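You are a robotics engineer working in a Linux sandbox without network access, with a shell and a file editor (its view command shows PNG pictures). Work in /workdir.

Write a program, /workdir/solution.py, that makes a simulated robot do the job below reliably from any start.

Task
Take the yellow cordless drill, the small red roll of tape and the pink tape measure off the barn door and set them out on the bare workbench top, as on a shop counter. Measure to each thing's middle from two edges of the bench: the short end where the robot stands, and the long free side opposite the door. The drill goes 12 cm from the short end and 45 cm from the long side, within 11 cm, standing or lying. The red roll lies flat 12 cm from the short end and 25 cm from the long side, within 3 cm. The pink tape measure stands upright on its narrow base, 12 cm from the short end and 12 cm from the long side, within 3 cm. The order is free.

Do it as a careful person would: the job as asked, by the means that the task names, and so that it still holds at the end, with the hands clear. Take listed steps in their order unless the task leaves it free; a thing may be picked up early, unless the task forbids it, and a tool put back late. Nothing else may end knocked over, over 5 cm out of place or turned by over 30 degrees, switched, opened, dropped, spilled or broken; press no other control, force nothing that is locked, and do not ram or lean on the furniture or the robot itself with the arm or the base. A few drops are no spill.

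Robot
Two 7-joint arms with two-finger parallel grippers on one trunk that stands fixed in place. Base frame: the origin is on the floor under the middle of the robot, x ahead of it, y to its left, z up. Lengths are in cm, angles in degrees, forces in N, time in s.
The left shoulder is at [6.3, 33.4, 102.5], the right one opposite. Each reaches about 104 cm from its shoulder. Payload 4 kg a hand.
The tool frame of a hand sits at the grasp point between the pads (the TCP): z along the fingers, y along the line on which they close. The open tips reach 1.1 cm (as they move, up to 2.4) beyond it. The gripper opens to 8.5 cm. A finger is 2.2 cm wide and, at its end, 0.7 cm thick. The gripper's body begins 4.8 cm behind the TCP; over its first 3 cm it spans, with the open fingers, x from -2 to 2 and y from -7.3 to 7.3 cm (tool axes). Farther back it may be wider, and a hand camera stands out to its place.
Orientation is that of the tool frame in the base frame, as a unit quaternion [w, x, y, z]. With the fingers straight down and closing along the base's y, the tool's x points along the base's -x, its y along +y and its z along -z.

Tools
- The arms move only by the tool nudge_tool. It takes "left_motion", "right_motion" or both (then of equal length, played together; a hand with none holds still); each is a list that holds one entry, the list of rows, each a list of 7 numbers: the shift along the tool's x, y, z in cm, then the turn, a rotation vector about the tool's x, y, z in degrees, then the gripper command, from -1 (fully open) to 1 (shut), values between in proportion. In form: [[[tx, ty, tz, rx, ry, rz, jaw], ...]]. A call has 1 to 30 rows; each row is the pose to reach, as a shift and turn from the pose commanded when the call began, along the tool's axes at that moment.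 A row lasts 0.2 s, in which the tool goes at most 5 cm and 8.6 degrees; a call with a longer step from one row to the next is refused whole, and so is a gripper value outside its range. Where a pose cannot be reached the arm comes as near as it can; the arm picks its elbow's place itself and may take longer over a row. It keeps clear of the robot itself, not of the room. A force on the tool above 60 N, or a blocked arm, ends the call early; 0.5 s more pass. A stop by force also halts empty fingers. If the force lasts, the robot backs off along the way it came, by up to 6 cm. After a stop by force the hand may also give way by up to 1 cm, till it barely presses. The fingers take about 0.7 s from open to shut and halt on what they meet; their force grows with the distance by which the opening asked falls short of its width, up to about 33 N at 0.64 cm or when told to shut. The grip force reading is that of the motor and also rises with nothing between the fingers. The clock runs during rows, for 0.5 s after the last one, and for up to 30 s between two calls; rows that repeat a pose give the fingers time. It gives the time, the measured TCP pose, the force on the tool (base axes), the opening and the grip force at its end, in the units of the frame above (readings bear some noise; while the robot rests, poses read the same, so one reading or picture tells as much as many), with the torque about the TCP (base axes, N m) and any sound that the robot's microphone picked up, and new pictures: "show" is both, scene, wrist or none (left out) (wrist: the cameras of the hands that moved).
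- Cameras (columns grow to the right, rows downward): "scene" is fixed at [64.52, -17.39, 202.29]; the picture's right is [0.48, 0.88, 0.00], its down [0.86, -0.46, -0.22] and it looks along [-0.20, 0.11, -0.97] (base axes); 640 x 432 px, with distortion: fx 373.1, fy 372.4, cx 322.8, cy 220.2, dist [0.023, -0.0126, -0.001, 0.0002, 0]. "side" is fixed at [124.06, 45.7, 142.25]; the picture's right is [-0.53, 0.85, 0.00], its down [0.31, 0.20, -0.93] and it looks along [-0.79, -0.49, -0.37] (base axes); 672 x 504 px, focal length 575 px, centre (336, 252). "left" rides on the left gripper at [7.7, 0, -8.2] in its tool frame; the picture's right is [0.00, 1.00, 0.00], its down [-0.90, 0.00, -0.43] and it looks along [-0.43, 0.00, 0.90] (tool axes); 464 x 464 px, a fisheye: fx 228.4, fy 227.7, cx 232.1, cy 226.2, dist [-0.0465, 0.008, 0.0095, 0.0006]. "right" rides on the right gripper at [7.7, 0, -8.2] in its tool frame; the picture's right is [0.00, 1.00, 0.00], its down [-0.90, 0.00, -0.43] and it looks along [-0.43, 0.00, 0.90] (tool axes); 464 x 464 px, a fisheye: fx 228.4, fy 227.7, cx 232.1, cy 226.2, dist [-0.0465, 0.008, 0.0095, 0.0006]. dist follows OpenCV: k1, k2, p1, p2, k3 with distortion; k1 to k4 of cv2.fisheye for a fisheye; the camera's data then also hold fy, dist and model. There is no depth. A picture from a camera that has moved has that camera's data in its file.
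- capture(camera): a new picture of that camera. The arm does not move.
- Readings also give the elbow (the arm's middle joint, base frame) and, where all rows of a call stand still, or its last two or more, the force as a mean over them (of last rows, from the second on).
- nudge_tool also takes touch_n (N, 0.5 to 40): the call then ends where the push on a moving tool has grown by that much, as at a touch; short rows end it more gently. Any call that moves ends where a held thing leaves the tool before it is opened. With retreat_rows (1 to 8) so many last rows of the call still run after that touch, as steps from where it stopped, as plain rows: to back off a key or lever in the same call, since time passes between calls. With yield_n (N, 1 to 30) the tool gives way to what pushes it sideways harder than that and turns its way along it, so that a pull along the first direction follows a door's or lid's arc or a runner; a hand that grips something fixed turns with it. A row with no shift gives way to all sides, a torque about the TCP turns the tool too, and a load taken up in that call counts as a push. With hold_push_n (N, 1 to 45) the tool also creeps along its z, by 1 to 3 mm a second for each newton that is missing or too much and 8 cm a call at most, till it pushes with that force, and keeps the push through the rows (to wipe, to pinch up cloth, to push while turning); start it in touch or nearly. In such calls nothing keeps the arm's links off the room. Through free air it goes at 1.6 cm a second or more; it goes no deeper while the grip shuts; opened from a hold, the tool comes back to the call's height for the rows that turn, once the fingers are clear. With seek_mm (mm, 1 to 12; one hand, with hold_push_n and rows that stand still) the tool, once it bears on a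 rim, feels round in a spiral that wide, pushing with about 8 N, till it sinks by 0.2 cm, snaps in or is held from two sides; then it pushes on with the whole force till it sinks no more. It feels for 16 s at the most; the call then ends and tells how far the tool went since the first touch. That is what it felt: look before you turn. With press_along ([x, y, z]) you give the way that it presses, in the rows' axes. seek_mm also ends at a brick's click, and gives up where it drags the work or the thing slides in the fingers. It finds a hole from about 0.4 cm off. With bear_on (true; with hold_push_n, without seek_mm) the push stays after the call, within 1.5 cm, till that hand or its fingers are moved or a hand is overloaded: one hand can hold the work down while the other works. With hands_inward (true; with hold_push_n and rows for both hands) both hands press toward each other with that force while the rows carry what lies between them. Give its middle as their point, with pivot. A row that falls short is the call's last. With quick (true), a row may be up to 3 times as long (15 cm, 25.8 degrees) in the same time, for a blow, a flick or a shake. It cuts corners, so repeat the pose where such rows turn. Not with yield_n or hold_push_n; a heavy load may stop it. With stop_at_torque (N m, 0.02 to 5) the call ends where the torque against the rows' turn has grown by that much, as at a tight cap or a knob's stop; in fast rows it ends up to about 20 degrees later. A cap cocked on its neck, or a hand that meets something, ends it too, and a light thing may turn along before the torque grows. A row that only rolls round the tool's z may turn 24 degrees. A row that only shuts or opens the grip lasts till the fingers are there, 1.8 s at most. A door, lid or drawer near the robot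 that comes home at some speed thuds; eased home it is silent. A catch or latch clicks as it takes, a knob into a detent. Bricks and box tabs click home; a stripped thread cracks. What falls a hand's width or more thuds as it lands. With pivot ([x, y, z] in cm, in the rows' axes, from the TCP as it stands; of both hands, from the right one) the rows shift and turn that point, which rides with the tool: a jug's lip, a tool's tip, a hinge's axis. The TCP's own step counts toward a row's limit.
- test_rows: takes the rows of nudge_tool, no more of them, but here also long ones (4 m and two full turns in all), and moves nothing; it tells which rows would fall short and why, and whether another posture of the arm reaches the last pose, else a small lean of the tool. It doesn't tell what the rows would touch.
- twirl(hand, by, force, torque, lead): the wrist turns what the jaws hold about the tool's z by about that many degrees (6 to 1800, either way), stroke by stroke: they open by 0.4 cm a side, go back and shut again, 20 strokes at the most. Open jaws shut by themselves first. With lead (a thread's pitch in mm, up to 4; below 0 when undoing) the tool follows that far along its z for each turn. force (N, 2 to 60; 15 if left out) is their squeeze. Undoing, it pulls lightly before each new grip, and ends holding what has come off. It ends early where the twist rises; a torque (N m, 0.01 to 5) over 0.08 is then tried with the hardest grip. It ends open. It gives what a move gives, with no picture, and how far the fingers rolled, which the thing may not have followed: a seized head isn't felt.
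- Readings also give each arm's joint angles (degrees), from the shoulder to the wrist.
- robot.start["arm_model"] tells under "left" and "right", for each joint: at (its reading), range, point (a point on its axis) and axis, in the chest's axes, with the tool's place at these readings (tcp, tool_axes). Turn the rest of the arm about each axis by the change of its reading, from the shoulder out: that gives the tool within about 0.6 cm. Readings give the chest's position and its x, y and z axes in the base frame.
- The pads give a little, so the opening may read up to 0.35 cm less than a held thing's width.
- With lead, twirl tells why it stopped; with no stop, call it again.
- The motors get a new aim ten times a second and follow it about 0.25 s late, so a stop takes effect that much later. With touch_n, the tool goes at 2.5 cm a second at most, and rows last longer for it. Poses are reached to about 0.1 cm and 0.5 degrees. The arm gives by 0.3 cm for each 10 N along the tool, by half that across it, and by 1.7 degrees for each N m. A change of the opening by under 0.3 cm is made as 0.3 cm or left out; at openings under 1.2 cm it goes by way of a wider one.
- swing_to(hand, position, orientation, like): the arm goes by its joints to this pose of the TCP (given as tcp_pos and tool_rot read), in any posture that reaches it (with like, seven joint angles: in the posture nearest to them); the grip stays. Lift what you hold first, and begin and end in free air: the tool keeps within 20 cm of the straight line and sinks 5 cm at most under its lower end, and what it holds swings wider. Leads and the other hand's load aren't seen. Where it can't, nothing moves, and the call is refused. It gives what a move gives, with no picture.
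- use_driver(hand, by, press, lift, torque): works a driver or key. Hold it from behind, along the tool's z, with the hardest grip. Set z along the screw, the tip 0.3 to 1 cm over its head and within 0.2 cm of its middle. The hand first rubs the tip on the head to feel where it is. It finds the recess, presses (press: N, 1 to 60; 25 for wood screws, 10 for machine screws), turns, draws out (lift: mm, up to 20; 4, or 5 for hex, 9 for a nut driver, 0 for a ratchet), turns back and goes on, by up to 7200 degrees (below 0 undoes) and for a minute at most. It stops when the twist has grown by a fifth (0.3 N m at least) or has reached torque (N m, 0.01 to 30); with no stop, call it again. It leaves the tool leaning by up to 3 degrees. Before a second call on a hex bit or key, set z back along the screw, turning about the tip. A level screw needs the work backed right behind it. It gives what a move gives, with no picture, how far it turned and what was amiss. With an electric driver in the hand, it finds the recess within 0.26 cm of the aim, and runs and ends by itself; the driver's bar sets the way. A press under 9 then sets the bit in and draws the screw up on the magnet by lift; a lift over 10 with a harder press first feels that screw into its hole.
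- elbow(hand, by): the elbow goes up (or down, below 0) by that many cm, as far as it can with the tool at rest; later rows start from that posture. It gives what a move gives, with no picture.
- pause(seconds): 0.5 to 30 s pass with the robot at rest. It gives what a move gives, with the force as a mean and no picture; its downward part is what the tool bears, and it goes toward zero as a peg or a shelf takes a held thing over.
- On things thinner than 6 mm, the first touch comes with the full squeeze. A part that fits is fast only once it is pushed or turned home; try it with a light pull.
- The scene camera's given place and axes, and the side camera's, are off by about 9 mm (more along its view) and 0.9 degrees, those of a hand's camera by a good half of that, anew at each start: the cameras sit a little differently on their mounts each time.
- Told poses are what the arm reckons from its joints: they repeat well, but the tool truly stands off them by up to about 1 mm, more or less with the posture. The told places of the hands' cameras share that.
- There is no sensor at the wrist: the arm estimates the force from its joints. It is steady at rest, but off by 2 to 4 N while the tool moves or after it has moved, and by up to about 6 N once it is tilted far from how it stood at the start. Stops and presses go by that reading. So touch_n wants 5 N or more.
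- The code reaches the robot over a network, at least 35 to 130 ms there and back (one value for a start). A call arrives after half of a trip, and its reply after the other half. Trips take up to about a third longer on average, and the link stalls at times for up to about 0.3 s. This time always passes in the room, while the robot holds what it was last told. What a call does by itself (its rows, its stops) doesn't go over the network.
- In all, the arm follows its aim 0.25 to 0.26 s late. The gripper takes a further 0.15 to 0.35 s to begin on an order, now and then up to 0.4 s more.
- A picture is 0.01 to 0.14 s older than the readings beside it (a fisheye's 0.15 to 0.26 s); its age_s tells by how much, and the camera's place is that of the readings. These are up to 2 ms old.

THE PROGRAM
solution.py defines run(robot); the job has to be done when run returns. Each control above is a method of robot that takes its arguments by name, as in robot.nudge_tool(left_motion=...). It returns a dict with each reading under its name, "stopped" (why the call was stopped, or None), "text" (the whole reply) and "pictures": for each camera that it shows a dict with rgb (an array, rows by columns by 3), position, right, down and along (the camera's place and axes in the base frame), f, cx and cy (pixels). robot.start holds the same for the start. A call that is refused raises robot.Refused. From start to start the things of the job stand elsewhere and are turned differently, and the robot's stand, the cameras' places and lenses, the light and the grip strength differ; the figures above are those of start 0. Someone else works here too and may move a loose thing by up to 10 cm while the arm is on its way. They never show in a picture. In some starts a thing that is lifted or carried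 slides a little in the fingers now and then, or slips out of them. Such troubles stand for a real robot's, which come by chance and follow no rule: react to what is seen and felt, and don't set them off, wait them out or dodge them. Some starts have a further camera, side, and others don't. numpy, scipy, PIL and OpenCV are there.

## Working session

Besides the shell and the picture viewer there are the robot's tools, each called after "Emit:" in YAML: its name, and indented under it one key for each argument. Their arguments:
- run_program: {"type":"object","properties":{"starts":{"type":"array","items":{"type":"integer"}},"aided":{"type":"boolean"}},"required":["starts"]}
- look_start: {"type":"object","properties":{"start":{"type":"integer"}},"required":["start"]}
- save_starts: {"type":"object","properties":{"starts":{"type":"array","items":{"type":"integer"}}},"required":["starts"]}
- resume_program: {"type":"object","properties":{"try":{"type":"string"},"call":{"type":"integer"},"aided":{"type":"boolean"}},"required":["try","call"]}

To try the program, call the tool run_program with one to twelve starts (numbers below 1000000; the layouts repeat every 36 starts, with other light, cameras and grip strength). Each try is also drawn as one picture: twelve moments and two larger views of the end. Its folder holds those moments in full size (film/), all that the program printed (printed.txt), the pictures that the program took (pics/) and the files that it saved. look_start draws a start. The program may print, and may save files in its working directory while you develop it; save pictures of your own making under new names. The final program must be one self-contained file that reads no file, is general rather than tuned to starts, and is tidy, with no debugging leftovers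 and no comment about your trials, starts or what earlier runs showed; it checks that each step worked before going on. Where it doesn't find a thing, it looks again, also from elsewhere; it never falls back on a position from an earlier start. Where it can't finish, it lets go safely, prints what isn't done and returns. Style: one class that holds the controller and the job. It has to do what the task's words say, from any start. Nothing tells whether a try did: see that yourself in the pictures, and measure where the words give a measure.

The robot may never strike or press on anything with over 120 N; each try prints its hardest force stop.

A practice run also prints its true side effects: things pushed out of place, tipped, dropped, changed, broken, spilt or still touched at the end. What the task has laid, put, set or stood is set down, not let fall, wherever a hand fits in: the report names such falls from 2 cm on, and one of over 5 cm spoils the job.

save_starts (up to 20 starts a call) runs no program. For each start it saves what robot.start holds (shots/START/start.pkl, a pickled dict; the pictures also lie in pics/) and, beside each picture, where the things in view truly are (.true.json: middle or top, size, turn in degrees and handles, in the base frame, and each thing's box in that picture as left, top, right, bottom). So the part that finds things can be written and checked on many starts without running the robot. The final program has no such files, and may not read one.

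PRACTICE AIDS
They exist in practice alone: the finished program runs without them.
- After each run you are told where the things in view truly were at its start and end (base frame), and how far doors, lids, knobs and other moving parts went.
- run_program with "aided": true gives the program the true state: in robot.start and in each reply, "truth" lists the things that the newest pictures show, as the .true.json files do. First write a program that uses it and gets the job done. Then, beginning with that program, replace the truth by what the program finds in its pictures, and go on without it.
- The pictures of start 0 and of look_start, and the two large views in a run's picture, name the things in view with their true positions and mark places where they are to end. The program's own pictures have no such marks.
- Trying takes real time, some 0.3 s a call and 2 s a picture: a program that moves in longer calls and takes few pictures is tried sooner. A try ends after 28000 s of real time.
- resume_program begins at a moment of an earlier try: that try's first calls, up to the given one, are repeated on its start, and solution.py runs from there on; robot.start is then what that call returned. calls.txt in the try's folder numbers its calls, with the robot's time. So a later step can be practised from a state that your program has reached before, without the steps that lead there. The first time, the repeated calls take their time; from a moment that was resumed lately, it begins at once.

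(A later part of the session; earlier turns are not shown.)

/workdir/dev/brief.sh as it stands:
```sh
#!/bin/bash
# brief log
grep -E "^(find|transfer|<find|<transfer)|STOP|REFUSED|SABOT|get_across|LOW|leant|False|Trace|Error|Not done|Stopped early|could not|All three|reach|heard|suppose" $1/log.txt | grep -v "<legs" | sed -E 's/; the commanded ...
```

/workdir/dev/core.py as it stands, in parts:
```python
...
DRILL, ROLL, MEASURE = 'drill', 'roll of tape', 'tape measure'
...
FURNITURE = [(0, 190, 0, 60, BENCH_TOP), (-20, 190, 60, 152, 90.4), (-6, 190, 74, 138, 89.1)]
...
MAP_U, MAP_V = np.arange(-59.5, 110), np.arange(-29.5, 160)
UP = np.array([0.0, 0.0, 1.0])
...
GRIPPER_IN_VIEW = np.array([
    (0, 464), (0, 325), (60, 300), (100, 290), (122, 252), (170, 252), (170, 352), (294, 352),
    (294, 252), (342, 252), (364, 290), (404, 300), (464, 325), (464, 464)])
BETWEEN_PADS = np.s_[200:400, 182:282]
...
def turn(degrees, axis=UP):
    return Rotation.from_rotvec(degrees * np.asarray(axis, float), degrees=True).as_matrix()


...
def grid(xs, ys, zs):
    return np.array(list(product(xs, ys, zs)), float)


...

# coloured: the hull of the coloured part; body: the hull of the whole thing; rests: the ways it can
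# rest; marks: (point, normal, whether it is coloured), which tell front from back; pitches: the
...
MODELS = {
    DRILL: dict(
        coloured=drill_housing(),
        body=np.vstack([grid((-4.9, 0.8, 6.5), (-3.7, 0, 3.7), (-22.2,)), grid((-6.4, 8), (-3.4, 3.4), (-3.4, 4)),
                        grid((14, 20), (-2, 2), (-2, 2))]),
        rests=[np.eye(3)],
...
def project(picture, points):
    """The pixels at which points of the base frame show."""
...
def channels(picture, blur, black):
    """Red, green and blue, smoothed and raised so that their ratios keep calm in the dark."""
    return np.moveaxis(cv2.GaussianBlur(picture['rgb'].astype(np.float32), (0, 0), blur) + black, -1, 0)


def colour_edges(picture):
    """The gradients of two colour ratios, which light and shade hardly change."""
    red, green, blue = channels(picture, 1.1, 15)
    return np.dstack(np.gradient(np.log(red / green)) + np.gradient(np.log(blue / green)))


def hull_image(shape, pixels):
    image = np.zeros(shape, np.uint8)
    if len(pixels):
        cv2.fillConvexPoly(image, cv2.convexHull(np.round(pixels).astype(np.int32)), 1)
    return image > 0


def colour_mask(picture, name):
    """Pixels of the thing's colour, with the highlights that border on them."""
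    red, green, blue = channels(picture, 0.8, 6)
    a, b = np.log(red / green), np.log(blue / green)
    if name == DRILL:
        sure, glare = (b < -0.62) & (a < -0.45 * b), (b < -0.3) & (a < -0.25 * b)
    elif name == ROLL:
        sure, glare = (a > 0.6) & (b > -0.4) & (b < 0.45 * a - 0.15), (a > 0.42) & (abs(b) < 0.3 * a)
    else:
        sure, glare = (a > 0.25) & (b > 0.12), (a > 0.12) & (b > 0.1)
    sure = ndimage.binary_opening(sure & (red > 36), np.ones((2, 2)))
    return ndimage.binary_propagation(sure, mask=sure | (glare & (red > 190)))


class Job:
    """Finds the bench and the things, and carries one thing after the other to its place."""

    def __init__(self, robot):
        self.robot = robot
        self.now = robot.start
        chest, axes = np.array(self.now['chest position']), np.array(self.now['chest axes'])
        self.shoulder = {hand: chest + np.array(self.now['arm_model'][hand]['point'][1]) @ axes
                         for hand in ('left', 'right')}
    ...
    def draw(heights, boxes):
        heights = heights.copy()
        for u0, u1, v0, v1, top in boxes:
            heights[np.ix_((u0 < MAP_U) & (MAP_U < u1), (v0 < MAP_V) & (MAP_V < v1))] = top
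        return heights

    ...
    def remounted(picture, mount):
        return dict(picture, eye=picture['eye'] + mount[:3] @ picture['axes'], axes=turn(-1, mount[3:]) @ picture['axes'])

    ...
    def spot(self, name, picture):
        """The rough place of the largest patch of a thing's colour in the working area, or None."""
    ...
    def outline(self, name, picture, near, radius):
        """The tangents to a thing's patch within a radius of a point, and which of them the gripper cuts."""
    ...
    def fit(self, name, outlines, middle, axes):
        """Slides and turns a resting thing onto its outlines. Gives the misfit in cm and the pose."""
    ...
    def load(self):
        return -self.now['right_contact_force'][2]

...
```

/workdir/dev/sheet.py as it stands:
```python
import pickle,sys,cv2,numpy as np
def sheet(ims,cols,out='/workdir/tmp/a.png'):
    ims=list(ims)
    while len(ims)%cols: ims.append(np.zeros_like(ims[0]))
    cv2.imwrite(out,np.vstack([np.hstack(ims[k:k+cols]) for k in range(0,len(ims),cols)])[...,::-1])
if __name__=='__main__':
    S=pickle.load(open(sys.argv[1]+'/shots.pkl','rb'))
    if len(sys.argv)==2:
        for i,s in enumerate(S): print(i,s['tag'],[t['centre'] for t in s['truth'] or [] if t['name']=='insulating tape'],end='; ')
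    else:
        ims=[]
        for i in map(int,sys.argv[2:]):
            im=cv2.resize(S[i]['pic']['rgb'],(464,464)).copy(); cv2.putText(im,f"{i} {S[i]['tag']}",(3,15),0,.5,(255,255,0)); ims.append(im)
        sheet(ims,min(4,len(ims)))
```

View /workdir/tmp/a.png

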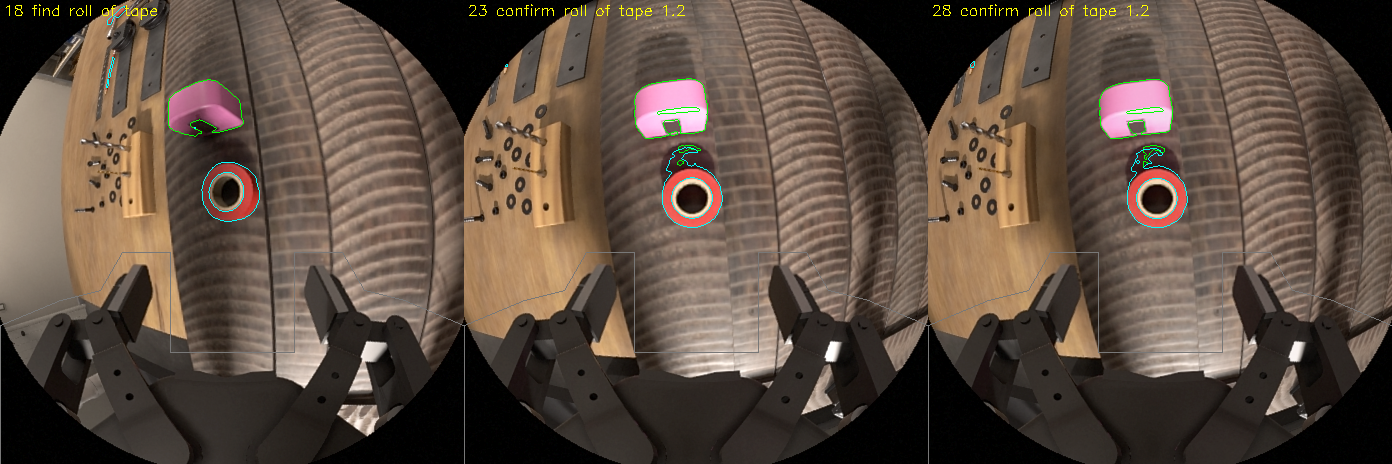

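```bash
cd /workdir && dev/brief.sh runs/011_start14 160 | sed -n '85,135p'; cat dev/show.py; python3 dev/show.py runs/011_start14 293 296 299
```

```text
find roll of tape
<find roll of tape pic81 0.2s: True uvz=[24.79 70.4  91.35] yaw=92.4 up=1.00 err=[-0.11 -0.    0.05] dyaw=68.4 ttilt=0
transfer tape measure (12, 12)
  <likeness tape measure pic88 0.0s: 0.53 LOW uvz=[34.24 68.92 94.92] yaw=88.8 up=1.00 err=[-0.04  0.04  0.02] dyaw=-1.2 ttilt=0
 <carry tape measure pic88 0.1s: False uvz=[34.24 68.92 94.92] yaw=88.8 up=1.00 err=[-0.04  0.04  0.02] dyaw=-1.2 ttilt=0
<transfer tape measure (12, 12) pic88 0.2s: True uvz=[34.24 68.92 93.91] yaw=88.8 up=1.00 err=[-0.04  0.04  0.01] dyaw=-1.2 ttilt=0
find tape measure
<find tape measure pic91 0.4s: True uvz=[34.37 68.84 93.9 ] yaw=89.9 up=1.00 err=[ 0.04 -0.09  0.  ] dyaw=-0.1 ttilt=0
transfer tape measure (12, 12)
  <likeness tape measure pic97 0.0s: 0.53 LOW uvz=[34.23 68.95 95.01] yaw=88.0 up=1.00 err=[ 0.04 -0.04  0.01] dyaw=-1.0 ttilt=0
 <carry tape measure pic97 0.1s: False uvz=[34.23 68.95 95.01] yaw=88.0 up=1.00 err=[ 0.04 -0.04  0.01] dyaw=-1.0 ttilt=0
<transfer tape measure (12, 12) pic97 0.2s: True uvz=[34.23 68.95 93.9 ] yaw=88.0 up=1.00 err=[ 0.04 -0.04  0.  ] dyaw=-1.0 ttilt=0
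find tape measure
<find tape measure pic100 0.4s: True uvz=[34.27 68.89 93.9 ] yaw=89.7 up=1.00 err=[ 0.09 -0.08  0.  ] dyaw=0.7 ttilt=0
transfer tape measure (12, 12)
  <likeness tape measure pic106 0.0s: 0.54 LOW uvz=[34.17 68.97 95.03] yaw=88.1 up=1.00 err=[0.02 0.02 0.03] dyaw=-0.9 ttilt=0
 <carry tape measure pic106 0.1s: False uvz=[34.17 68.97 95.03] yaw=88.1 up=1.00 err=[0.02 0.02 0.03] dyaw=-0.9 ttilt=0
<transfer tape measure (12, 12) pic106 0.2s: True uvz=[34.17 68.97 93.91] yaw=88.1 up=1.00 err=[0.02 0.02 0.01] dyaw=-0.9 ttilt=0
find tape measure
<find tape measure pic109 0.4s: True uvz=[34.34 68.96 93.9 ] yaw=88.6 up=1.00 err=[ 0.02 -0.15  0.  ] dyaw=-0.4 ttilt=0
transfer tape measure (12, 12)
  <likeness tape measure pic115 0.0s: 0.53 LOW uvz=[34.23 69.1  94.99] yaw=86.8 up=1.00 err=[-0.02  0.06 -0.01] dyaw=-2.2 ttilt=0
 <carry tape measure pic115 0.1s: False uvz=[34.23 69.1  94.99] yaw=86.8 up=1.00 err=[-0.02  0.06 -0.01] dyaw=-2.2 ttilt=0
<transfer tape measure (12, 12) pic115 0.2s: True uvz=[34.23 69.1  93.91] yaw=86.8 up=1.00 err=[-0.02  0.06  0.01] dyaw=-2.2 ttilt=0
find tape measure
<find tape measure pic118 0.3s: True uvz=[34.38 69.08 93.9 ] yaw=88.5 up=1.00 err=[ 0.01 -0.09  0.  ] dyaw=-0.5 ttilt=0
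transfer tape measure (12, 12)
  <likeness tape measure pic124 0.0s: 0.55 LOW uvz=[34.23 69.14 94.93] yaw=86.8 up=1.00 err=[-0.06  0.06  0.03] dyaw=-1.2 ttilt=0
 <carry tape measure pic124 0.1s: False uvz=[34.23 69.14 94.93] yaw=86.8 up=1.00 err=[-0.06  0.06  0.03] dyaw=-1.2 ttilt=0
<transfer tape measure (12, 12) pic124 0.3s: True uvz=[34.23 69.14 93.9 ] yaw=86.8 up=1.00 err=[-0.05 -0.04  0.  ] dyaw=-1.2 ttilt=0
find tape measure
<find tape measure pic127 0.4s: True uvz=[34.34 69.1  93.9 ] yaw=88.4 up=1.00 err=[-0.01 -0.16  0.  ] dyaw=0.4 ttilt=0
<suppose tape measure pic128 0.0s: None 
find tape measure
<find tape measure pic130 0.4s: True uvz=[34.27 69.08 93.9 ] yaw=88.3 up=1.00 err=[ 0.   -0.08  0.  ] dyaw=0.3 ttilt=0
<suppose tape measure pic131 0.0s: None 
find tape measure
<find tape measure pic133 0.4s: True uvz=[34.3  69.14 93.9 ] yaw=88.0 up=1.00 err=[-0.05 -0.12  0.  ] dyaw=-0.0 ttilt=0
<suppose tape measure pic134 0.0s: None 
find tape measure
<find tape measure pic136 0.4s: True uvz=[34.26 69.1  93.9 ] yaw=88.2 up=1.00 err=[-0.01 -0.07  0.  ] dyaw=0.2 ttilt=0
<suppose tape measure pic137 0.0s: None 
find tape measure
<find tape measure pic139 0.4s: True uvz=[34.31 69.1  93.9 ] yaw=88.2 up=1.00 err=[-0.01 -0.13  0.  ] dyaw=0.2 ttilt=0
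<suppose tape measure pic140 0.0s: None 
find tape measure
<find tape measure pic142 0.4s: True uvz=[34.26 69.09 93.9 ] yaw=88.3 up=1.00 err=[-0.   -0.08  0.  ] dyaw=0.3 ttilt=0
<suppose tape measure pic143 0.0s: None 
find tape measure
<find tape measure pic145 0.4s: True uvz=[34.3  69.07 93.9 ] yaw=88.2 up=1.00 err=[ 0.01 -0.12  0.  ] dyaw=0.2 ttilt=0
<suppose tape measure pic146 0.0s: None 
import sys,pickle; sys.path.insert(0,'/workdir/dev')
import cv2,numpy as np
from core import *
from sheet import sheet
S=pickle.load(open(sys.argv[1]+'/shots.pkl','rb')); ims=[]
for i in map(int,sys.argv[2:]):
    s=S[i]; im=s['pic']['rgb'].copy(); im=(255*(im/255)**.8).astype(np.uint8)
    for n,c in ((MEASURE,(0,255,0)),(ROLL,(0,255,255)),(DRILL,(0,0,255))):
        cv2.drawContours(im,cv2.findContours(colour_mask(s['pic'],n).astype(np.uint8),cv2.RETR_LIST,cv2.CHAIN_APPROX_NONE)[0],-1,c,1)
    if s['cam']=='right': cv2.polylines(im,[GRIPPER_IN_VIEW],True,(120,120,120))
    im=cv2.resize(im,(464,464)); cv2.putText(im,f"{i} {s['tag']}",(3,15),0,.5,(255,255,0)); ims.append(im)
sheet(ims,min(4,len(ims)))
```

View /workdir/tmp/a.png

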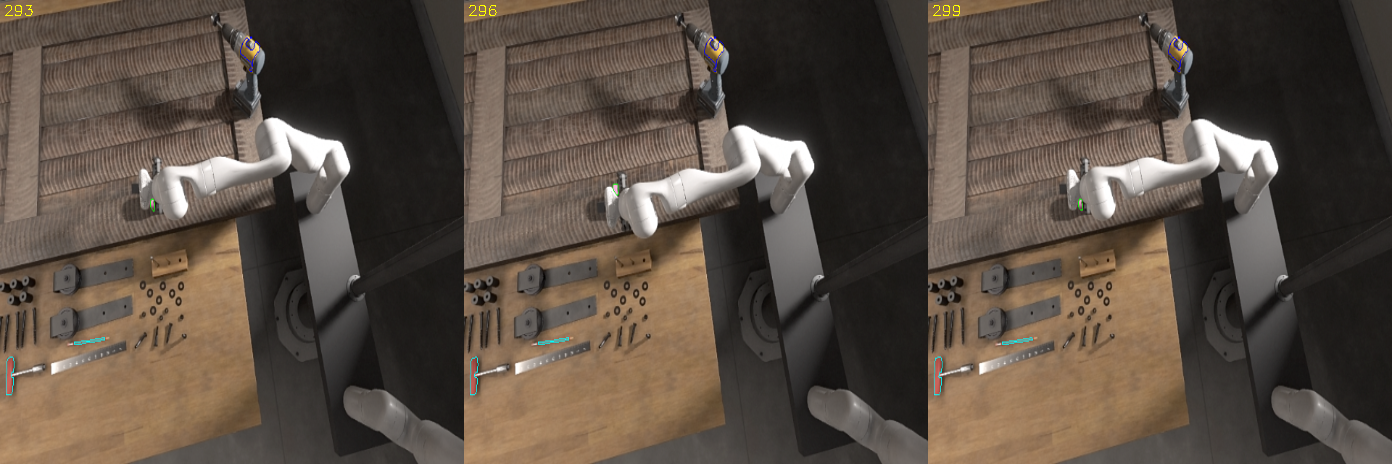

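```bash
cd /workdir && python3 dev/show.py runs/011_start14 86 87 88 && grep -h "<likeness" runs/01[01]_*/log.txt | awk '{for(i=1;i<=NF;i++) if($i ~ /s:$/) print $2,$(i+1)}' | sort | awk '{a[$1]=a[$1]" "$2} END{for(k in a) print k,a[k]}'; grep -h "<overlap" runs/01[01]_*/log.txt | awk '{for(i=1;i<=NF;i++) if($i ~ /s:$/) print $2,$(i+1)}' | sort | awk '{a[$1]=a[$1]" "$2} END{for(k in a) print k,a[k]}'
```

```text
tape  -0.02 0.01 0.02 0.30 0.41 0.44 0.53 0.53 0.53 0.54 0.54 0.55 0.63 0.69 0.69 0.69 0.69 0.73 0.73 0.76 0.77 0.77 0.78 0.78 0.79 0.79 0.79 0.79 0.81 0.81 0.81 0.81 0.81 0.82 0.82 0.82 0.82 0.82 0.82 0.83 0.83 0.83 0.83 0.84 0.84 0.84 0.84 0.84 0.84 0.84 0.85 0.85 0.85 0.85 0.85 0.85 0.86 0.86 0.86 0.86 0.86 0.87 0.87 0.87 0.87 0.87 0.87 0.87 0.87 0.88 0.88 0.88 0.89 0.89 0.89 0.89 0.89 0.89 0.89 0.89 0.89 0.90 0.90 0.90 0.90 0.90 0.91 0.91 0.91 0.92 0.93 0.93 0.94 0.94 0.95 0.95 0.95 0.96 0.96 0.96 0.96 0.96 0.97 0.97 0.97 0.97 0.97 0.97 0.97 0.97 0.98 0.98 0.98 0.98 0.98 0.98 0.99 0.99 0.99 0.99
roll  -0.02 0.17 0.79 0.80 0.83 0.84 0.84 0.84 0.85 0.85 0.86 0.88 0.88 0.88 0.89 0.89 0.89 0.90 0.90 0.90 0.90 0.90 0.90 0.90 0.91 0.91 0.91 0.91 0.91 0.91 0.92 0.92 0.92 0.92 0.92 0.92 0.93 0.94 0.94 0.94 0.94 0.95 0.95 0.95 0.96 0.96 0.97 0.98 0.98 0.98 0.98 0.98 0.98 0.98 0.98 0.98 0.99 0.99 0.99 0.99 0.99 0.99 0.99 0.99 0.99 1.00
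tape  0.91 0.92 0.94 0.94 0.95 0.96 0.96 0.96 0.97 0.98 0.98 0.98 0.98 0.98 0.98 0.98 0.98 0.98 0.98 0.98 0.99 0.99 0.99 0.99 0.99 0.99 0.99 0.99 1.00
roll  0.00 0.03 0.03 0.93 0.94 0.95 0.96 0.96 0.96 0.96 0.96 0.96 0.97 0.97 0.98 0.98 0.98 0.98 0.98 0.98
drill  0.67 0.67 0.70 0.72 0.73 0.73 0.75 0.75 0.76 0.77 0.77 0.77 0.77 0.78 0.78 0.78 0.79 0.79 0.80 0.80 0.80 0.81 0.81 0.81 0.81 0.81 0.81 0.81 0.81 0.81 0.81 0.81 0.82 0.82 0.82 0.82 0.83 0.83 0.84 0.85 0.85
```

View /workdir/tmp/a.png

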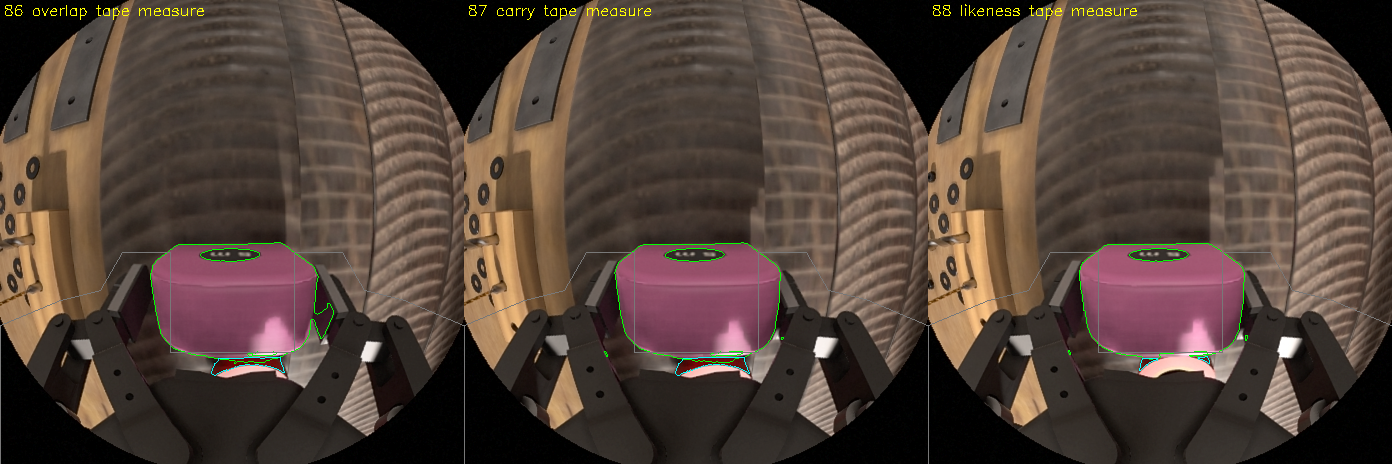

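```bash
cd /workdir && cat > tmp/ds.py <<'E'
import sys,pickle,glob; sys.path.insert(0,'/workdir/dev'); sys.path.insert(0,'/workdir/tmp')
import numpy as np, cv2, core
from core import *
N={DRILL:'cordless drill',ROLL:'insulating tape',MEASURE:'tape measure'}
def shots(pattern='runs/0*'):
    for r in sorted(glob.glob('/workdir/'+pattern)):
        try: S=pickle.load(open(r+'/shots.pkl','rb'))
        except Exception as e: continue
        yield r.split('/')[-1],S
def job(s):
    j=Job.__new__(Job); j.corner,j.bench_yaw=s['frame']; j.mount=s['mount']; j.things=dict(s['things']); j.known=set(j.things)
    j.floor_plan=j.draw(np.zeros((len(MAP_U),len(MAP_V))),FURNITURE); return j
def pic(s):
    p=dict(s['pic']); l,_,r=np.linalg.svd([p['right'],p['down'],p['along']]); p['eye'],p['axes']=np.array(p['position']),l@r
    shown=np.zeros(p['rgb'].shape[:2],np.uint8); shown[3:-3,3:-3]=1
    if s['cam']=='right':
        shown&=cv2.circle(np.zeros_like(shown),(round(p['cx']),round(p['cy'])),224,1,-1); cv2.fillPoly(shown,[GRIPPER_IN_VIEW],0); p=Job.remounted(p,s['mount'])
    return dict(p,open=shown>0)
def truth(s,n):
    return next((t for t in s.get('truth') or [] if t['name']==N[n]),None)
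E
python3 - <<'E'
import sys; sys.path.insert(0,'/workdir/tmp')
from ds import *
for r,S in shots():
    print(r,len(S),list(S[0].keys()) if r.endswith('7') else '')
S=dict(shots('runs/011_start14'))['011_start14']
p=pic(S[23]); R,G,B=channels(p,.8,6); m=colour_mask(p,ROLL)
for y in range(140,232,4):
    x=215; print(y,[int(c[y,x]) for c in (R,G,B)],round(np.log(R/G)[y,x],2),round(np.log(B/G)[y,x],2),m[y,x])
p=pic(S[18]); R,G,B=channels(p,.8,6); m=colour_mask(p,ROLL)
for x in range(238,265,2):
    y=195; print(x,[int(c[y,x]) for c in (R,G,B)],round(np.log(R/G)[y,x],2),round(np.log(B/G)[y,x],2),m[y,x])
E
```

```text
004_start0 38 
005_start1 41 
005_start12 22 
005_start17 34 ['tag', 'cam', 'pic', 'pose', 'truth', 'width']
005_start2 21 
005_start21 37 
005_start22 37 
005_start6 21 
005_start7 51 ['tag', 'cam', 'pic', 'pose', 'truth', 'width']
006_start2 12 
006_start22 12 
006_start7 12 ['tag', 'cam', 'pic', 'pose', 'truth', 'width']
007_start2 198 
007_start7 172 ['tag', 'cam', 'pic', 'pose', 'truth', 'width', 'mount', 'frame', 'things']
008_start1 86 
008_start13 64 
008_start16 74 
008_start7 81 ['tag', 'cam', 'pic', 'pose', 'truth', 'width', 'mount', 'frame', 'things']
009_start0 82 
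009_start1 95 
009_start17 107 ['tag', 'cam', 'pic', 'pose', 'truth', 'width', 'mount', 'frame', 'things']
010_start39 60 
010_start40 66 
010_start41 81 
010_start44 56 
010_start45 63 
010_start46 61 
011_start14 314 
011_start15 58 
011_start18 80 
011_start19 82 
011_start20 64 
011_start23 69 
011_start37 58 ['tag', 'cam', 'pic', 'pose', 'truth', 'width', 'mount', 'frame', 'things']
011_start38 82 
011_start42 68 
011_start43 71 
011_start48 64 
011_start57 57 ['tag', 'cam', 'pic', 'pose', 'truth', 'width', 'mount', 'frame', 'things']
140 [114, 87, 81] 0.27 -0.08 False
144 [70, 43, 44] 0.47 0.01 False
148 [52, 28, 32] 0.62 0.15 False
152 [49, 23, 27] 0.73 0.12 True
156 [56, 29, 33] 0.64 0.11 True
160 [50, 25, 29] 0.67 0.12 True
164 [43, 20, 23] 0.73 0.13 True
168 [41, 17, 18] 0.87 0.08 True
172 [201, 70, 65] 1.05 -0.07 True
176 [254, 73, 65] 1.25 -0.11 True
180 [243, 73, 63] 1.2 -0.15 True
184 [258, 197, 161] 0.27 -0.2 False
188 [205, 179, 145] 0.13 -0.21 False
192 [48, 36, 25] 0.3 -0.34 False
196 [19, 9, 7] 0.7 -0.21 False
200 [16, 9, 8] 0.58 -0.1 False
204 [25, 16, 10] 0.44 -0.4 False
208 [176, 151, 119] 0.15 -0.24 False
212 [252, 169, 138] 0.4 -0.2 False
216 [246, 77, 68] 1.15 -0.13 True
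220 [251, 80, 71] 1.14 -0.11 True
224 [192, 93, 83] 0.72 -0.12 True
228 [126, 104, 91] 0.19 -0.13 False
238 [43, 32, 20] 0.29 -0.45 False
240 [180, 149, 121] 0.18 -0.21 False
242 [207, 131, 105] 0.46 -0.22 False
244 [188, 64, 53] 1.08 -0.19 True
246 [199, 58, 52] 1.23 -0.12 True
248 [205, 60, 53] 1.22 -0.12 True
250 [203, 60, 53] 1.21 -0.12 True
252 [182, 48, 40] 1.33 -0.16 True
254 [160, 33, 25] 1.57 -0.26 True
256 [156, 34, 26] 1.51 -0.25 True
258 [133, 41, 34] 1.17 -0.19 True
260 [85, 47, 40] 0.59 -0.16 False
262 [54, 42, 36] 0.26 -0.15 False
264 [35, 28, 23] 0.24 -0.18 False
```

```bash
cd /workdir && cat > tmp/t20.py <<'E'
from ds import *
import matplotlib; matplotlib.use('Agg'); import matplotlib.pyplot as plt
fig,ax=plt.subplots(2,4,figsize=(20,9))
D={}
for r,S in shots():
    if 'mount' not in S[0]: continue
    seen=set()
    for i,s in enumerate(S[:130]):
        if s['cam']!='right' or not s['mount'].any(): continue
        for n in (ROLL,MEASURE):
            if n not in s['tag'] or not s['tag'].startswith(('find','confirm','overlap')): continue
            t=truth(s,n)
            if not t or t['tilt']>3: continue
            p=pic(s); pts=np.array(t['centre'])+MODELS[n]['coloured']@turn(t['yaw']).T
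            h=hull_image((464,464),project(p,pts)); m=colour_mask(p,n)&p['open']
            if (h&m).sum()<200: continue
            ins=ndimage.binary_erosion(h,iterations=4)&m; out=~ndimage.binary_dilation(h,iterations=6)&ndimage.binary_dilation(h,iterations=40)&m
            R,G,B=channels(p,.8,6); f=np.dstack([R,np.log(R/G),np.log(B/G)])
            D.setdefault((n,0),[]).append(f[ins][::7]); D.setdefault((n,1),[]).append(f[out])
            if out.sum()>60 and (r,n) not in seen: print(r,i,s['tag'],out.sum()); seen.add((r,n))
for k,n in enumerate((ROLL,MEASURE)):
    a,b=np.vstack(D[n,0]),np.vstack(D[n,1])
    for c in (1,2):
        for o,(d,col) in enumerate(((a,'b'),(b,'r'))):
            x=ax[k,(c-1)*2+o]; x.plot(d[:,0],d[:,c],',',color=col,alpha=.3); x.set_xlim(20,270); x.set_ylim(*((0,2) if c==1 else (-.5,.6))); x.grid(); x.set_title(f"{n} {'ab'[c-1]} {'in out'.split()[o]}")
plt.tight_layout(); plt.savefig('/workdir/tmp/a.png',dpi=70)
E
cd tmp && python3 t20.py
```

```text
Traceback (most recent call last):
  File "/workdir/tmp/t20.py", line 2, in <module>
    import matplotlib; matplotlib.use('Agg'); import matplotlib.pyplot as plt
    ^^^^^^^^^^^^^^^^^
ModuleNotFoundError: No module named 'matplotlib'
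```

```bash
cd /workdir/tmp && python3 - <<'E'
s=open('t20.py').read()
s=s.replace("import matplotlib; matplotlib.use('Agg'); import matplotlib.pyplot as plt\nfig,ax=plt.subplots(2,4,figsize=(20,9))\n","")
s=s[:s.index("for k,n in enumerate")]+'''
rows=[]
for k,n in enumerate((ROLL,MEASURE)):
    a,b=np.vstack(D[n,0]),np.vstack(D[n,1]); row=[]
    for c in (1,2):
        lo,hi=((0,2) if c==1 else (-.5,.7)); im=np.zeros((400,600,3),np.uint8)
        for d,ch in ((a,1),(b,2)):
            H=np.histogram2d(d[:,c],d[:,0],bins=(200,300),range=((lo,hi),(0,300)))[0][::-1]
            im[...,ch]=cv2.resize((60*np.log1p(H)).clip(0,255),(600,400),interpolation=0)
        for y in np.arange(lo,hi,.2): cv2.putText(im,f"{y:.1f}",(0,int(400*(hi-y)/(hi-lo))),0,.4,(255,255,255))
        for x in range(50,300,50): cv2.putText(im,f"|{x}",(2*x,395),0,.4,(255,255,255))
        cv2.putText(im,n+' '+'ab'[c-1],(200,15),0,.5,(255,255,255)); row.append(im)
    rows.append(np.hstack(row))
cv2.imwrite('/workdir/tmp/a.png',np.vstack(rows))
'''
open('t20.py','w').write(s)
E
python3 t20.py
```

```text
011_start14 19 find roll of tape 370
011_start14 21 find tape measure 129
011_start18 20 find tape measure 97
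011_start38 42 overlap tape measure 75
```

View /workdir/tmp/a.png

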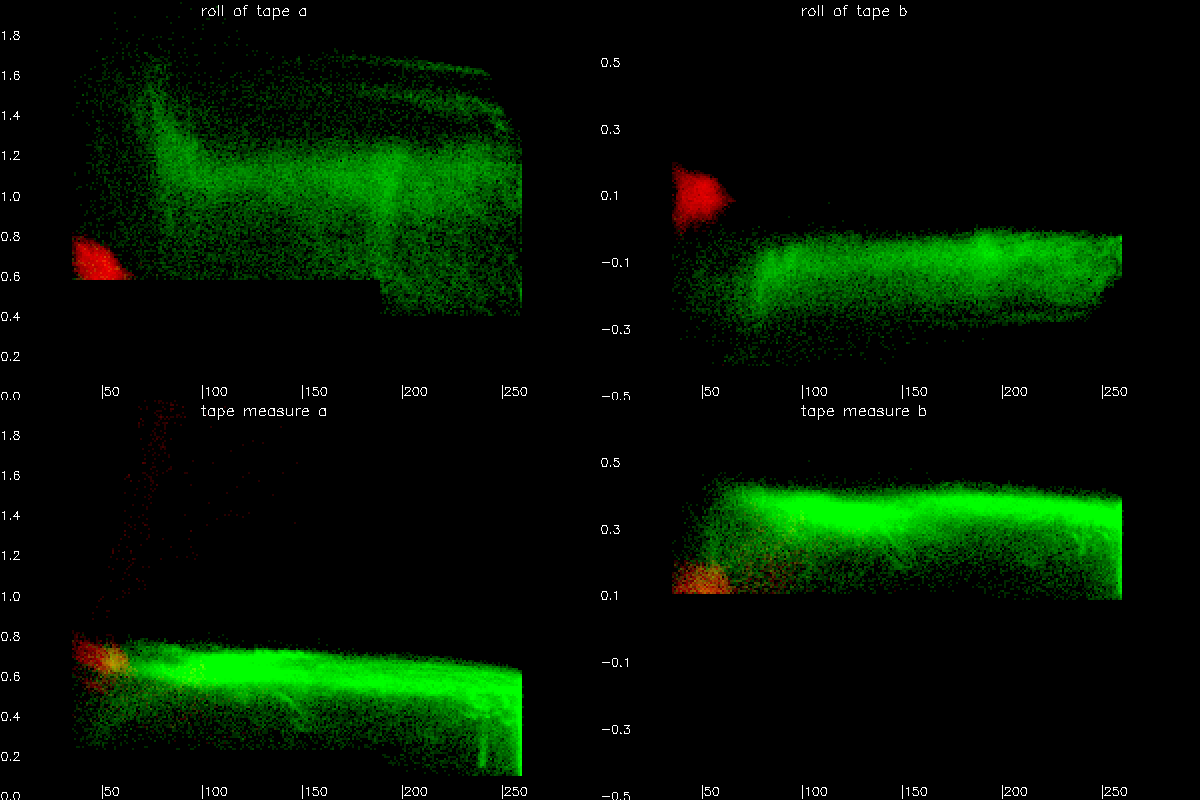

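```bash
cd /workdir && python3 - <<'E'
s=open('dev/core.py').read()
old=s[s.index("def colour_mask"):s.index("class Job")]
new='''def colour_mask(picture, name):
    """Pixels of the thing's colour, with the highlights that border on them."""
    red, green, blue = channels(picture, 0.8, 6)
    a, b = np.log(red / green), np.log(blue / green)
    dark = (1 - red / 130).clip(0)    # shadows take on a tinge from the things beside them
    if name == DRILL:
        sure, glare = (b < -0.62) & (a < -0.45 * b), (b < -0.3) & (a < -0.25 * b)
    elif name == ROLL:
        sure, glare = (a > 0.6 + 0.5 * dark) & (b > -0.4) & (b < 0.45 * a - 0.15), (a > 0.42) & (abs(b) < 0.3 * a)
    else:
        sure, glare = (a > 0.25) & (a < 0.95) & (b > 0.12 + 0.17 * dark), (a > 0.12) & (b > 0.1)
    sure = ndimage.binary_opening(sure & (red > 36), np.ones((2, 2)))
    return ndimage.binary_propagation(sure, mask=sure | (glare & (red > 190)))


'''
open('dev/core.py','w').write(s.replace(old,new))
E
cd tmp && python3 t20.py; cat > t21.py <<'E'
from ds import *
import importlib.util
sp=importlib.util.spec_from_file_location('old','/workdir/dev/core_v009.py'); old=importlib.util.module_from_spec(sp); sp.loader.exec_module(old)
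newmask=core.colour_mask
res={}
for r,S in shots():
    if 'mount' not in S[0] or r.startswith('007'): continue
    for i,s in enumerate(S[:110]):
        if not s['mount'].any(): continue
        for n in (ROLL,MEASURE):
            t=truth(s,n)
            if not t or t['tilt']>3: continue
            j=job(s); p=pic(s); c=np.array(t['centre'])
            if s['cam']=='scene':
                out=[]
                for m in (old.colour_mask,newmask):
                    core.colour_mask=m; q=j.spot(n,p); out.append(99 if q is None else np.linalg.norm((q-c)[:2]))
                res.setdefault((n,'scene'),[]).append((*out,r,i)); continue
            if n not in s['tag'] or not s['tag'].startswith(('find','confirm')): continue
            out=[];err=[]
            for m in (old.colour_mask,newmask):
                core.colour_mask=m; seen=j.outline(n,p,c,6)
                if not seen: out.append(9); err.append(9); continue
                f=j.fit(n,[seen],c,turn(t['yaw'])); out.append(f[0]); err.append(np.linalg.norm(f[1]-c))
            res.setdefault((n,'misfit'),[]).append((*out,r,i)); res.setdefault((n,'err'),[]).append((*err,r,i))
for k,v in res.items():
    a=np.array([x[:2] for x in v]); print(k,len(a))
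    if k[1]=='scene': print('  found<4cm',(a<4).sum(0),'none',(a==99).sum(0),'wrong',((a>=4)&(a<99)).sum(0)); print([x[2:] for x in v if x[0]<4<x[1]][:12]); continue
    print(np.percentile(a,[50,90,99,100],axis=0).T.round(3)); print('  worst',[(round(x[1],2),)+x[2:] for x in sorted(v,key=lambda x:-x[1])[:6]])
E
python3 t21.py
```

```text
011_start38 52 overlap tape measure 66
('roll of tape', 'scene') 306
  found<4cm [266 258] none [32 40] wrong [8 8]
[('008_start1', 9), ('008_start1', 34), ('008_start1', 62), ('008_start1', 73), ('009_start1', 9), ('009_start17', 91), ('010_start46', 22), ('011_start15', 32)]
('tape measure', 'scene') 317
  found<4cm [294 295] none [8 9] wrong [15 13]
[('010_start41', 22)]
('roll of tape', 'misfit') 226
[[0.054 0.402 0.445 0.467]
 [0.064 0.113 0.187 0.225]]
  worst [(np.float64(0.23), '010_start45', 58), (np.float64(0.19), '011_start15', 53), (np.float64(0.19), '010_start45', 59), (np.float64(0.18), '010_start44', 18), (np.float64(0.17), '010_start40', 61), (np.float64(0.17), '010_start40', 39)]
('roll of tape', 'err') 226
[[0.17  0.237 0.307 0.32 ]
 [0.162 0.242 0.292 0.363]]
  worst [(np.float64(0.36), '009_start17', 24), (np.float64(0.29), '011_start23', 65), (np.float64(0.29), '010_start40', 28), (np.float64(0.28), '011_start18', 38), (np.float64(0.28), '008_start7', 19), (np.float64(0.28), '011_start38', 30)]
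('tape measure', 'misfit') 252
[[0.078 0.157 0.19  0.294]
 [0.093 0.176 0.22  0.235]]
  worst [(np.float64(0.23), '010_start41', 47), (np.float64(0.23), '010_start41', 56), (np.float64(0.23), '011_start38', 47), (np.float64(0.21), '011_start18', 77), (np.float64(0.21), '010_start45', 60), (np.float64(0.21), '010_start40', 63)]
('tape measure', 'err') 252
[[0.21  0.373 0.463 0.5  ]
 [0.208 0.385 0.51  0.553]]
  worst [(np.float64(0.55), '011_start38', 47), (np.float64(0.52), '011_start38', 59), (np.float64(0.52), '011_start38', 27), (np.float64(0.51), '008_start16', 43), (np.float64(0.49), '011_start15', 55), (np.float64(0.48), '011_start38', 79)]
```

```bash
cd /workdir/tmp && cat > t22.py <<'E'
from ds import *
pairs=[]
for r,S in shots():
    if 'mount' not in S[0] or r.startswith('007'): continue
    for i,s in enumerate(S):
        for n in (ROLL,MEASURE):
            if s['tag']=='carry '+n: b=s
            if s['tag']=='likeness '+n:
                tb,tn=truth(b,n),truth(s,n)
                if not tb or not tn: slip=9
                else:
                    rel=[x['pose'][1].T@(np.array(t['centre'])-x['pose'][0]) for x,t in ((b,tb),(s,tn))]; slip=np.linalg.norm(rel[0]-rel[1])
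                pairs.append((r,i,n,slip,b['pic'],s['pic'],tn and tn['tilt']))
pickle.dump(pairs,open('pairs.pkl','wb')); print(len(pairs))
E
python3 t22.py; cat > t23.py <<'E'
from ds import *
P=pickle.load(open('pairs.pkl','rb'))
def cos(a,b): return (a*b).sum()/(np.linalg.norm(a)*np.linalg.norm(b)+1e-9)
def A(n,b,s):
    thing=ndimage.binary_dilation(colour_mask(b,n)[BETWEEN_PADS],iterations=4)
    return cos(*(colour_edges(p)[BETWEEN_PADS][thing] for p in (b,s)))
def B(n,b,s):
    thing=ndimage.binary_dilation(colour_mask(b,n)[BETWEEN_PADS],iterations=4)
    e=[colour_edges(p)[BETWEEN_PADS][thing] for p in (b,s)]
    return cos(*(x/np.maximum(np.linalg.norm(x,axis=1,keepdims=True),.04) for x in e))
def C(n,b,s):
    m=[colour_mask(p,n)[BETWEEN_PADS] for p in (b,s)]
    return (m[0]&m[1]).sum()/max((m[0]|m[1]).sum(),1)
def D(n,b,s,sg=2):
    e=[np.dstack(np.gradient(cv2.GaussianBlur(colour_mask(p,n).astype(np.float32),(0,0),sg)))[BETWEEN_PADS] for p in (b,s)]
    return cos(*e)
def E(n,b,s): return D(n,b,s,3)
F=[A,B,C,D,E]
rows=[(r,i,n[:4],slip,tilt,[f(n,b,s) for f in F]) for r,i,n,slip,b,s,tilt in P]
for n in ('roll','tape'):
    ok=np.array([x[-1] for x in rows if x[2]==n and x[3]<.2]); print(n,len(ok)); print(np.percentile(ok,[0,2,10,50],axis=0).round(2))
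    for x in rows:
        if x[2]==n and (x[3]>=.2 or min(x[-1])<.6): print('  ',x[0],x[1],round(x[3],2),x[4],np.round(x[-1],2))
E
python3 t23.py
```

```text
260
roll 91
[[0.69 0.49 0.48 0.46 0.51]
 [0.77 0.59 0.65 0.58 0.68]
 [0.85 0.79 0.78 0.76 0.81]
 [0.92 0.87 0.92 0.94 0.97]]
   008_start1 30 0.42 1 [0.82 0.79 0.83 0.76 0.86]
   008_start1 31 0.34 0 [0.78 0.76 0.83 0.76 0.86]
   008_start1 32 0.38 1 [0.74 0.74 0.78 0.71 0.8 ]
   009_start0 48 0.16 82 [0.74 0.6  0.58 0.46 0.51]
   009_start1 30 0.14 83 [0.69 0.49 0.83 0.57 0.69]
   009_start17 28 0.12 83 [0.78 0.57 0.87 0.66 0.8 ]
   009_start17 38 0.09 30 [0.88 0.73 0.48 0.58 0.66]
   010_start40 37 1.8 0 [-0.02 -0.02  0.18 -0.07 -0.07]
   011_start18 36 1.63 0 [0.17 0.19 0.35 0.2  0.23]
tape 146
[[0.54 0.44 0.69 0.46 0.51]
 [0.62 0.54 0.9  0.64 0.72]
 [0.7  0.62 0.96 0.84 0.91]
 [0.88 0.83 0.98 0.95 0.98]]
   008_start1 48 1.36 0 [0.52 0.43 0.82 0.48 0.49]
   008_start1 61 0.05 0 [0.54 0.57 0.96 0.88 0.94]
   008_start13 49 0.23 0 [0.87 0.79 0.98 0.95 0.98]
   008_start16 41 2.22 0 [0.02 0.03 0.46 0.   0.  ]
   008_start16 51 0.38 2 [0.72 0.63 0.97 0.85 0.92]
   008_start16 52 0.39 1 [0.64 0.66 0.96 0.78 0.88]
   008_start7 42 0.57 1 [0.36 0.4  0.91 0.55 0.65]
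   009_start0 28 0.06 42 [0.63 0.56 0.92 0.55 0.7 ]
   009_start1 57 0.05 42 [0.71 0.55 0.91 0.75 0.8 ]
   009_start1 66 1.15 90 [ 0.   -0.    0.7   0.03  0.08]
   009_start1 76 0.09 10 [0.68 0.44 0.69 0.46 0.51]
   009_start17 48 0.07 42 [0.65 0.54 0.88 0.65 0.72]
   009_start17 64 0.13 11 [0.67 0.54 0.82 0.5  0.54]
   010_start41 45 0.38 1 [0.3  0.38 0.92 0.38 0.64]
   010_start41 54 1.19 0 [0.44 0.48 0.88 0.5  0.51]
   010_start45 48 0.07 0 [0.79 0.59 0.98 0.95 0.98]
   011_start15 40 0.11 0 [0.79 0.58 0.98 0.93 0.97]
   011_start15 41 0.04 0 [0.79 0.56 0.98 0.94 0.97]
   011_start15 42 0.05 0 [0.78 0.56 0.99 0.96 0.98]
   011_start15 43 0.05 0 [0.77 0.55 0.98 0.94 0.97]
   011_start18 48 0.22 0 [0.69 0.69 0.95 0.77 0.88]
   011_start18 49 0.25 1 [0.69 0.68 0.96 0.78 0.89]
   011_start18 50 0.23 0 [0.73 0.67 0.96 0.81 0.9 ]
   011_start18 51 0.21 1 [0.69 0.64 0.95 0.75 0.88]
   011_start19 48 0.25 2 [0.41 0.4  0.94 0.58 0.74]
   011_start19 58 1.61 0 [0.01 0.04 0.73 0.05 0.17]
   011_start38 45 1.82 0 [-0.02 -0.02  0.51  0.    0.  ]
   011_start38 57 0.08 0 [0.55 0.49 0.97 0.93 0.96]
   011_start42 41 1.76 0 [0.02 0.04 0.64 0.   0.01]
   011_start43 49 1.22 0 [0.81 0.66 0.94 0.84 0.89]
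```

```bash
cd /workdir && cat > tmp/t24.py <<'E'
from ds import *
from sheet import sheet
ims=[]
for a in sys.argv[1:]:
    r,i,k=a.split(':'); n={'r':ROLL,'t':MEASURE,'d':DRILL}[k]; s=dict(shots('runs/'+r))[r][int(i)]; p=pic(s); t=truth(s,n)
    im=(255*(p['rgb']/255)**.7).astype(np.uint8); c=np.array(t['centre'])+UP*7.2*(n==DRILL)
    px=project(p,c+MODELS[n]['coloured']@turn(t['yaw']-90*(n==DRILL)).T); m=colour_mask(p,n); mid=px.mean(0); h=max(np.ptp(px,axis=0).max()*.8,30); k=170/h
    M=np.array([[k,0,170-k*mid[0]],[0,k,170-k*mid[1]]]); im=cv2.warpAffine(im,M,(340,340)); m=cv2.warpAffine(m.astype(np.float32),M,(340,340))>.5
    cv2.drawContours(im,cv2.findContours(m.astype(np.uint8),cv2.RETR_LIST,cv2.CHAIN_APPROX_NONE)[0],-1,(0,255,0),1)
    cv2.polylines(im,[cv2.convexHull((px@M[:,:2].T+M[:,2]).round().astype(np.int32))],True,(0,160,255)); cv2.putText(im,a,(3,15),0,.5,(255,255,0)); ims.append(im)
sheet(ims,min(4,len(ims)))
E
cd tmp && python3 t24.py 010_start41:47:t 011_start38:47:t 011_start18:77:t 010_start45:60:t 010_start45:58:r 011_start15:53:r 010_start44:18:r 011_start14:23:r; grep -A22 "^transfer tape" ../runs/011_start43/log.txt | grep -E "likeness|carry|STOP|confirm" | cut -c1-200;  dev/brief.sh runs/011_start43 2>/dev/null
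```

```text
  <confirm tape measure 1.2 pic39 0.0s: True uvz=[44.02 70.63 93.9 ] yaw=44.3 up=1.00 err=[ 0.14 -0.29  0.  ] dyaw=-0.7 ttilt=0
  <confirm tape measure 1.2 pic40 0.0s: True uvz=[44.   70.64 93.9 ] yaw=44.4 up=1.00 err=[ 0.13 -0.26  0.  ] dyaw=-0.6 ttilt=0
 carry tape measure
  <likeness tape measure pic43 0.0s: 0.97 uvz=[44.03 70.62 94.89] yaw=44.4 up=1.00 err=[ 0.07 -0.22 -0.01] dyaw=-0.6 ttilt=0
  <likeness tape measure pic44 0.0s: 0.92 uvz=[20.45 67.54 95.15] yaw=42.0 up=1.00 err=[ 0.06 -0.34  0.05] dyaw=-1.0 ttilt=1
  <likeness tape measure pic45 0.0s: 0.91 uvz=[15.73 64.44 95.04] yaw=44.4 up=1.00 err=[ 0.04 -0.3   0.04] dyaw=-0.6 ttilt=0
  <likeness tape measure pic46 0.0s: 0.84 uvz=[12.51 49.44 90.59] yaw=63.8 up=1.00 err=[ 0.11 -0.28 -0.01] dyaw=-0.2 ttilt=1
```

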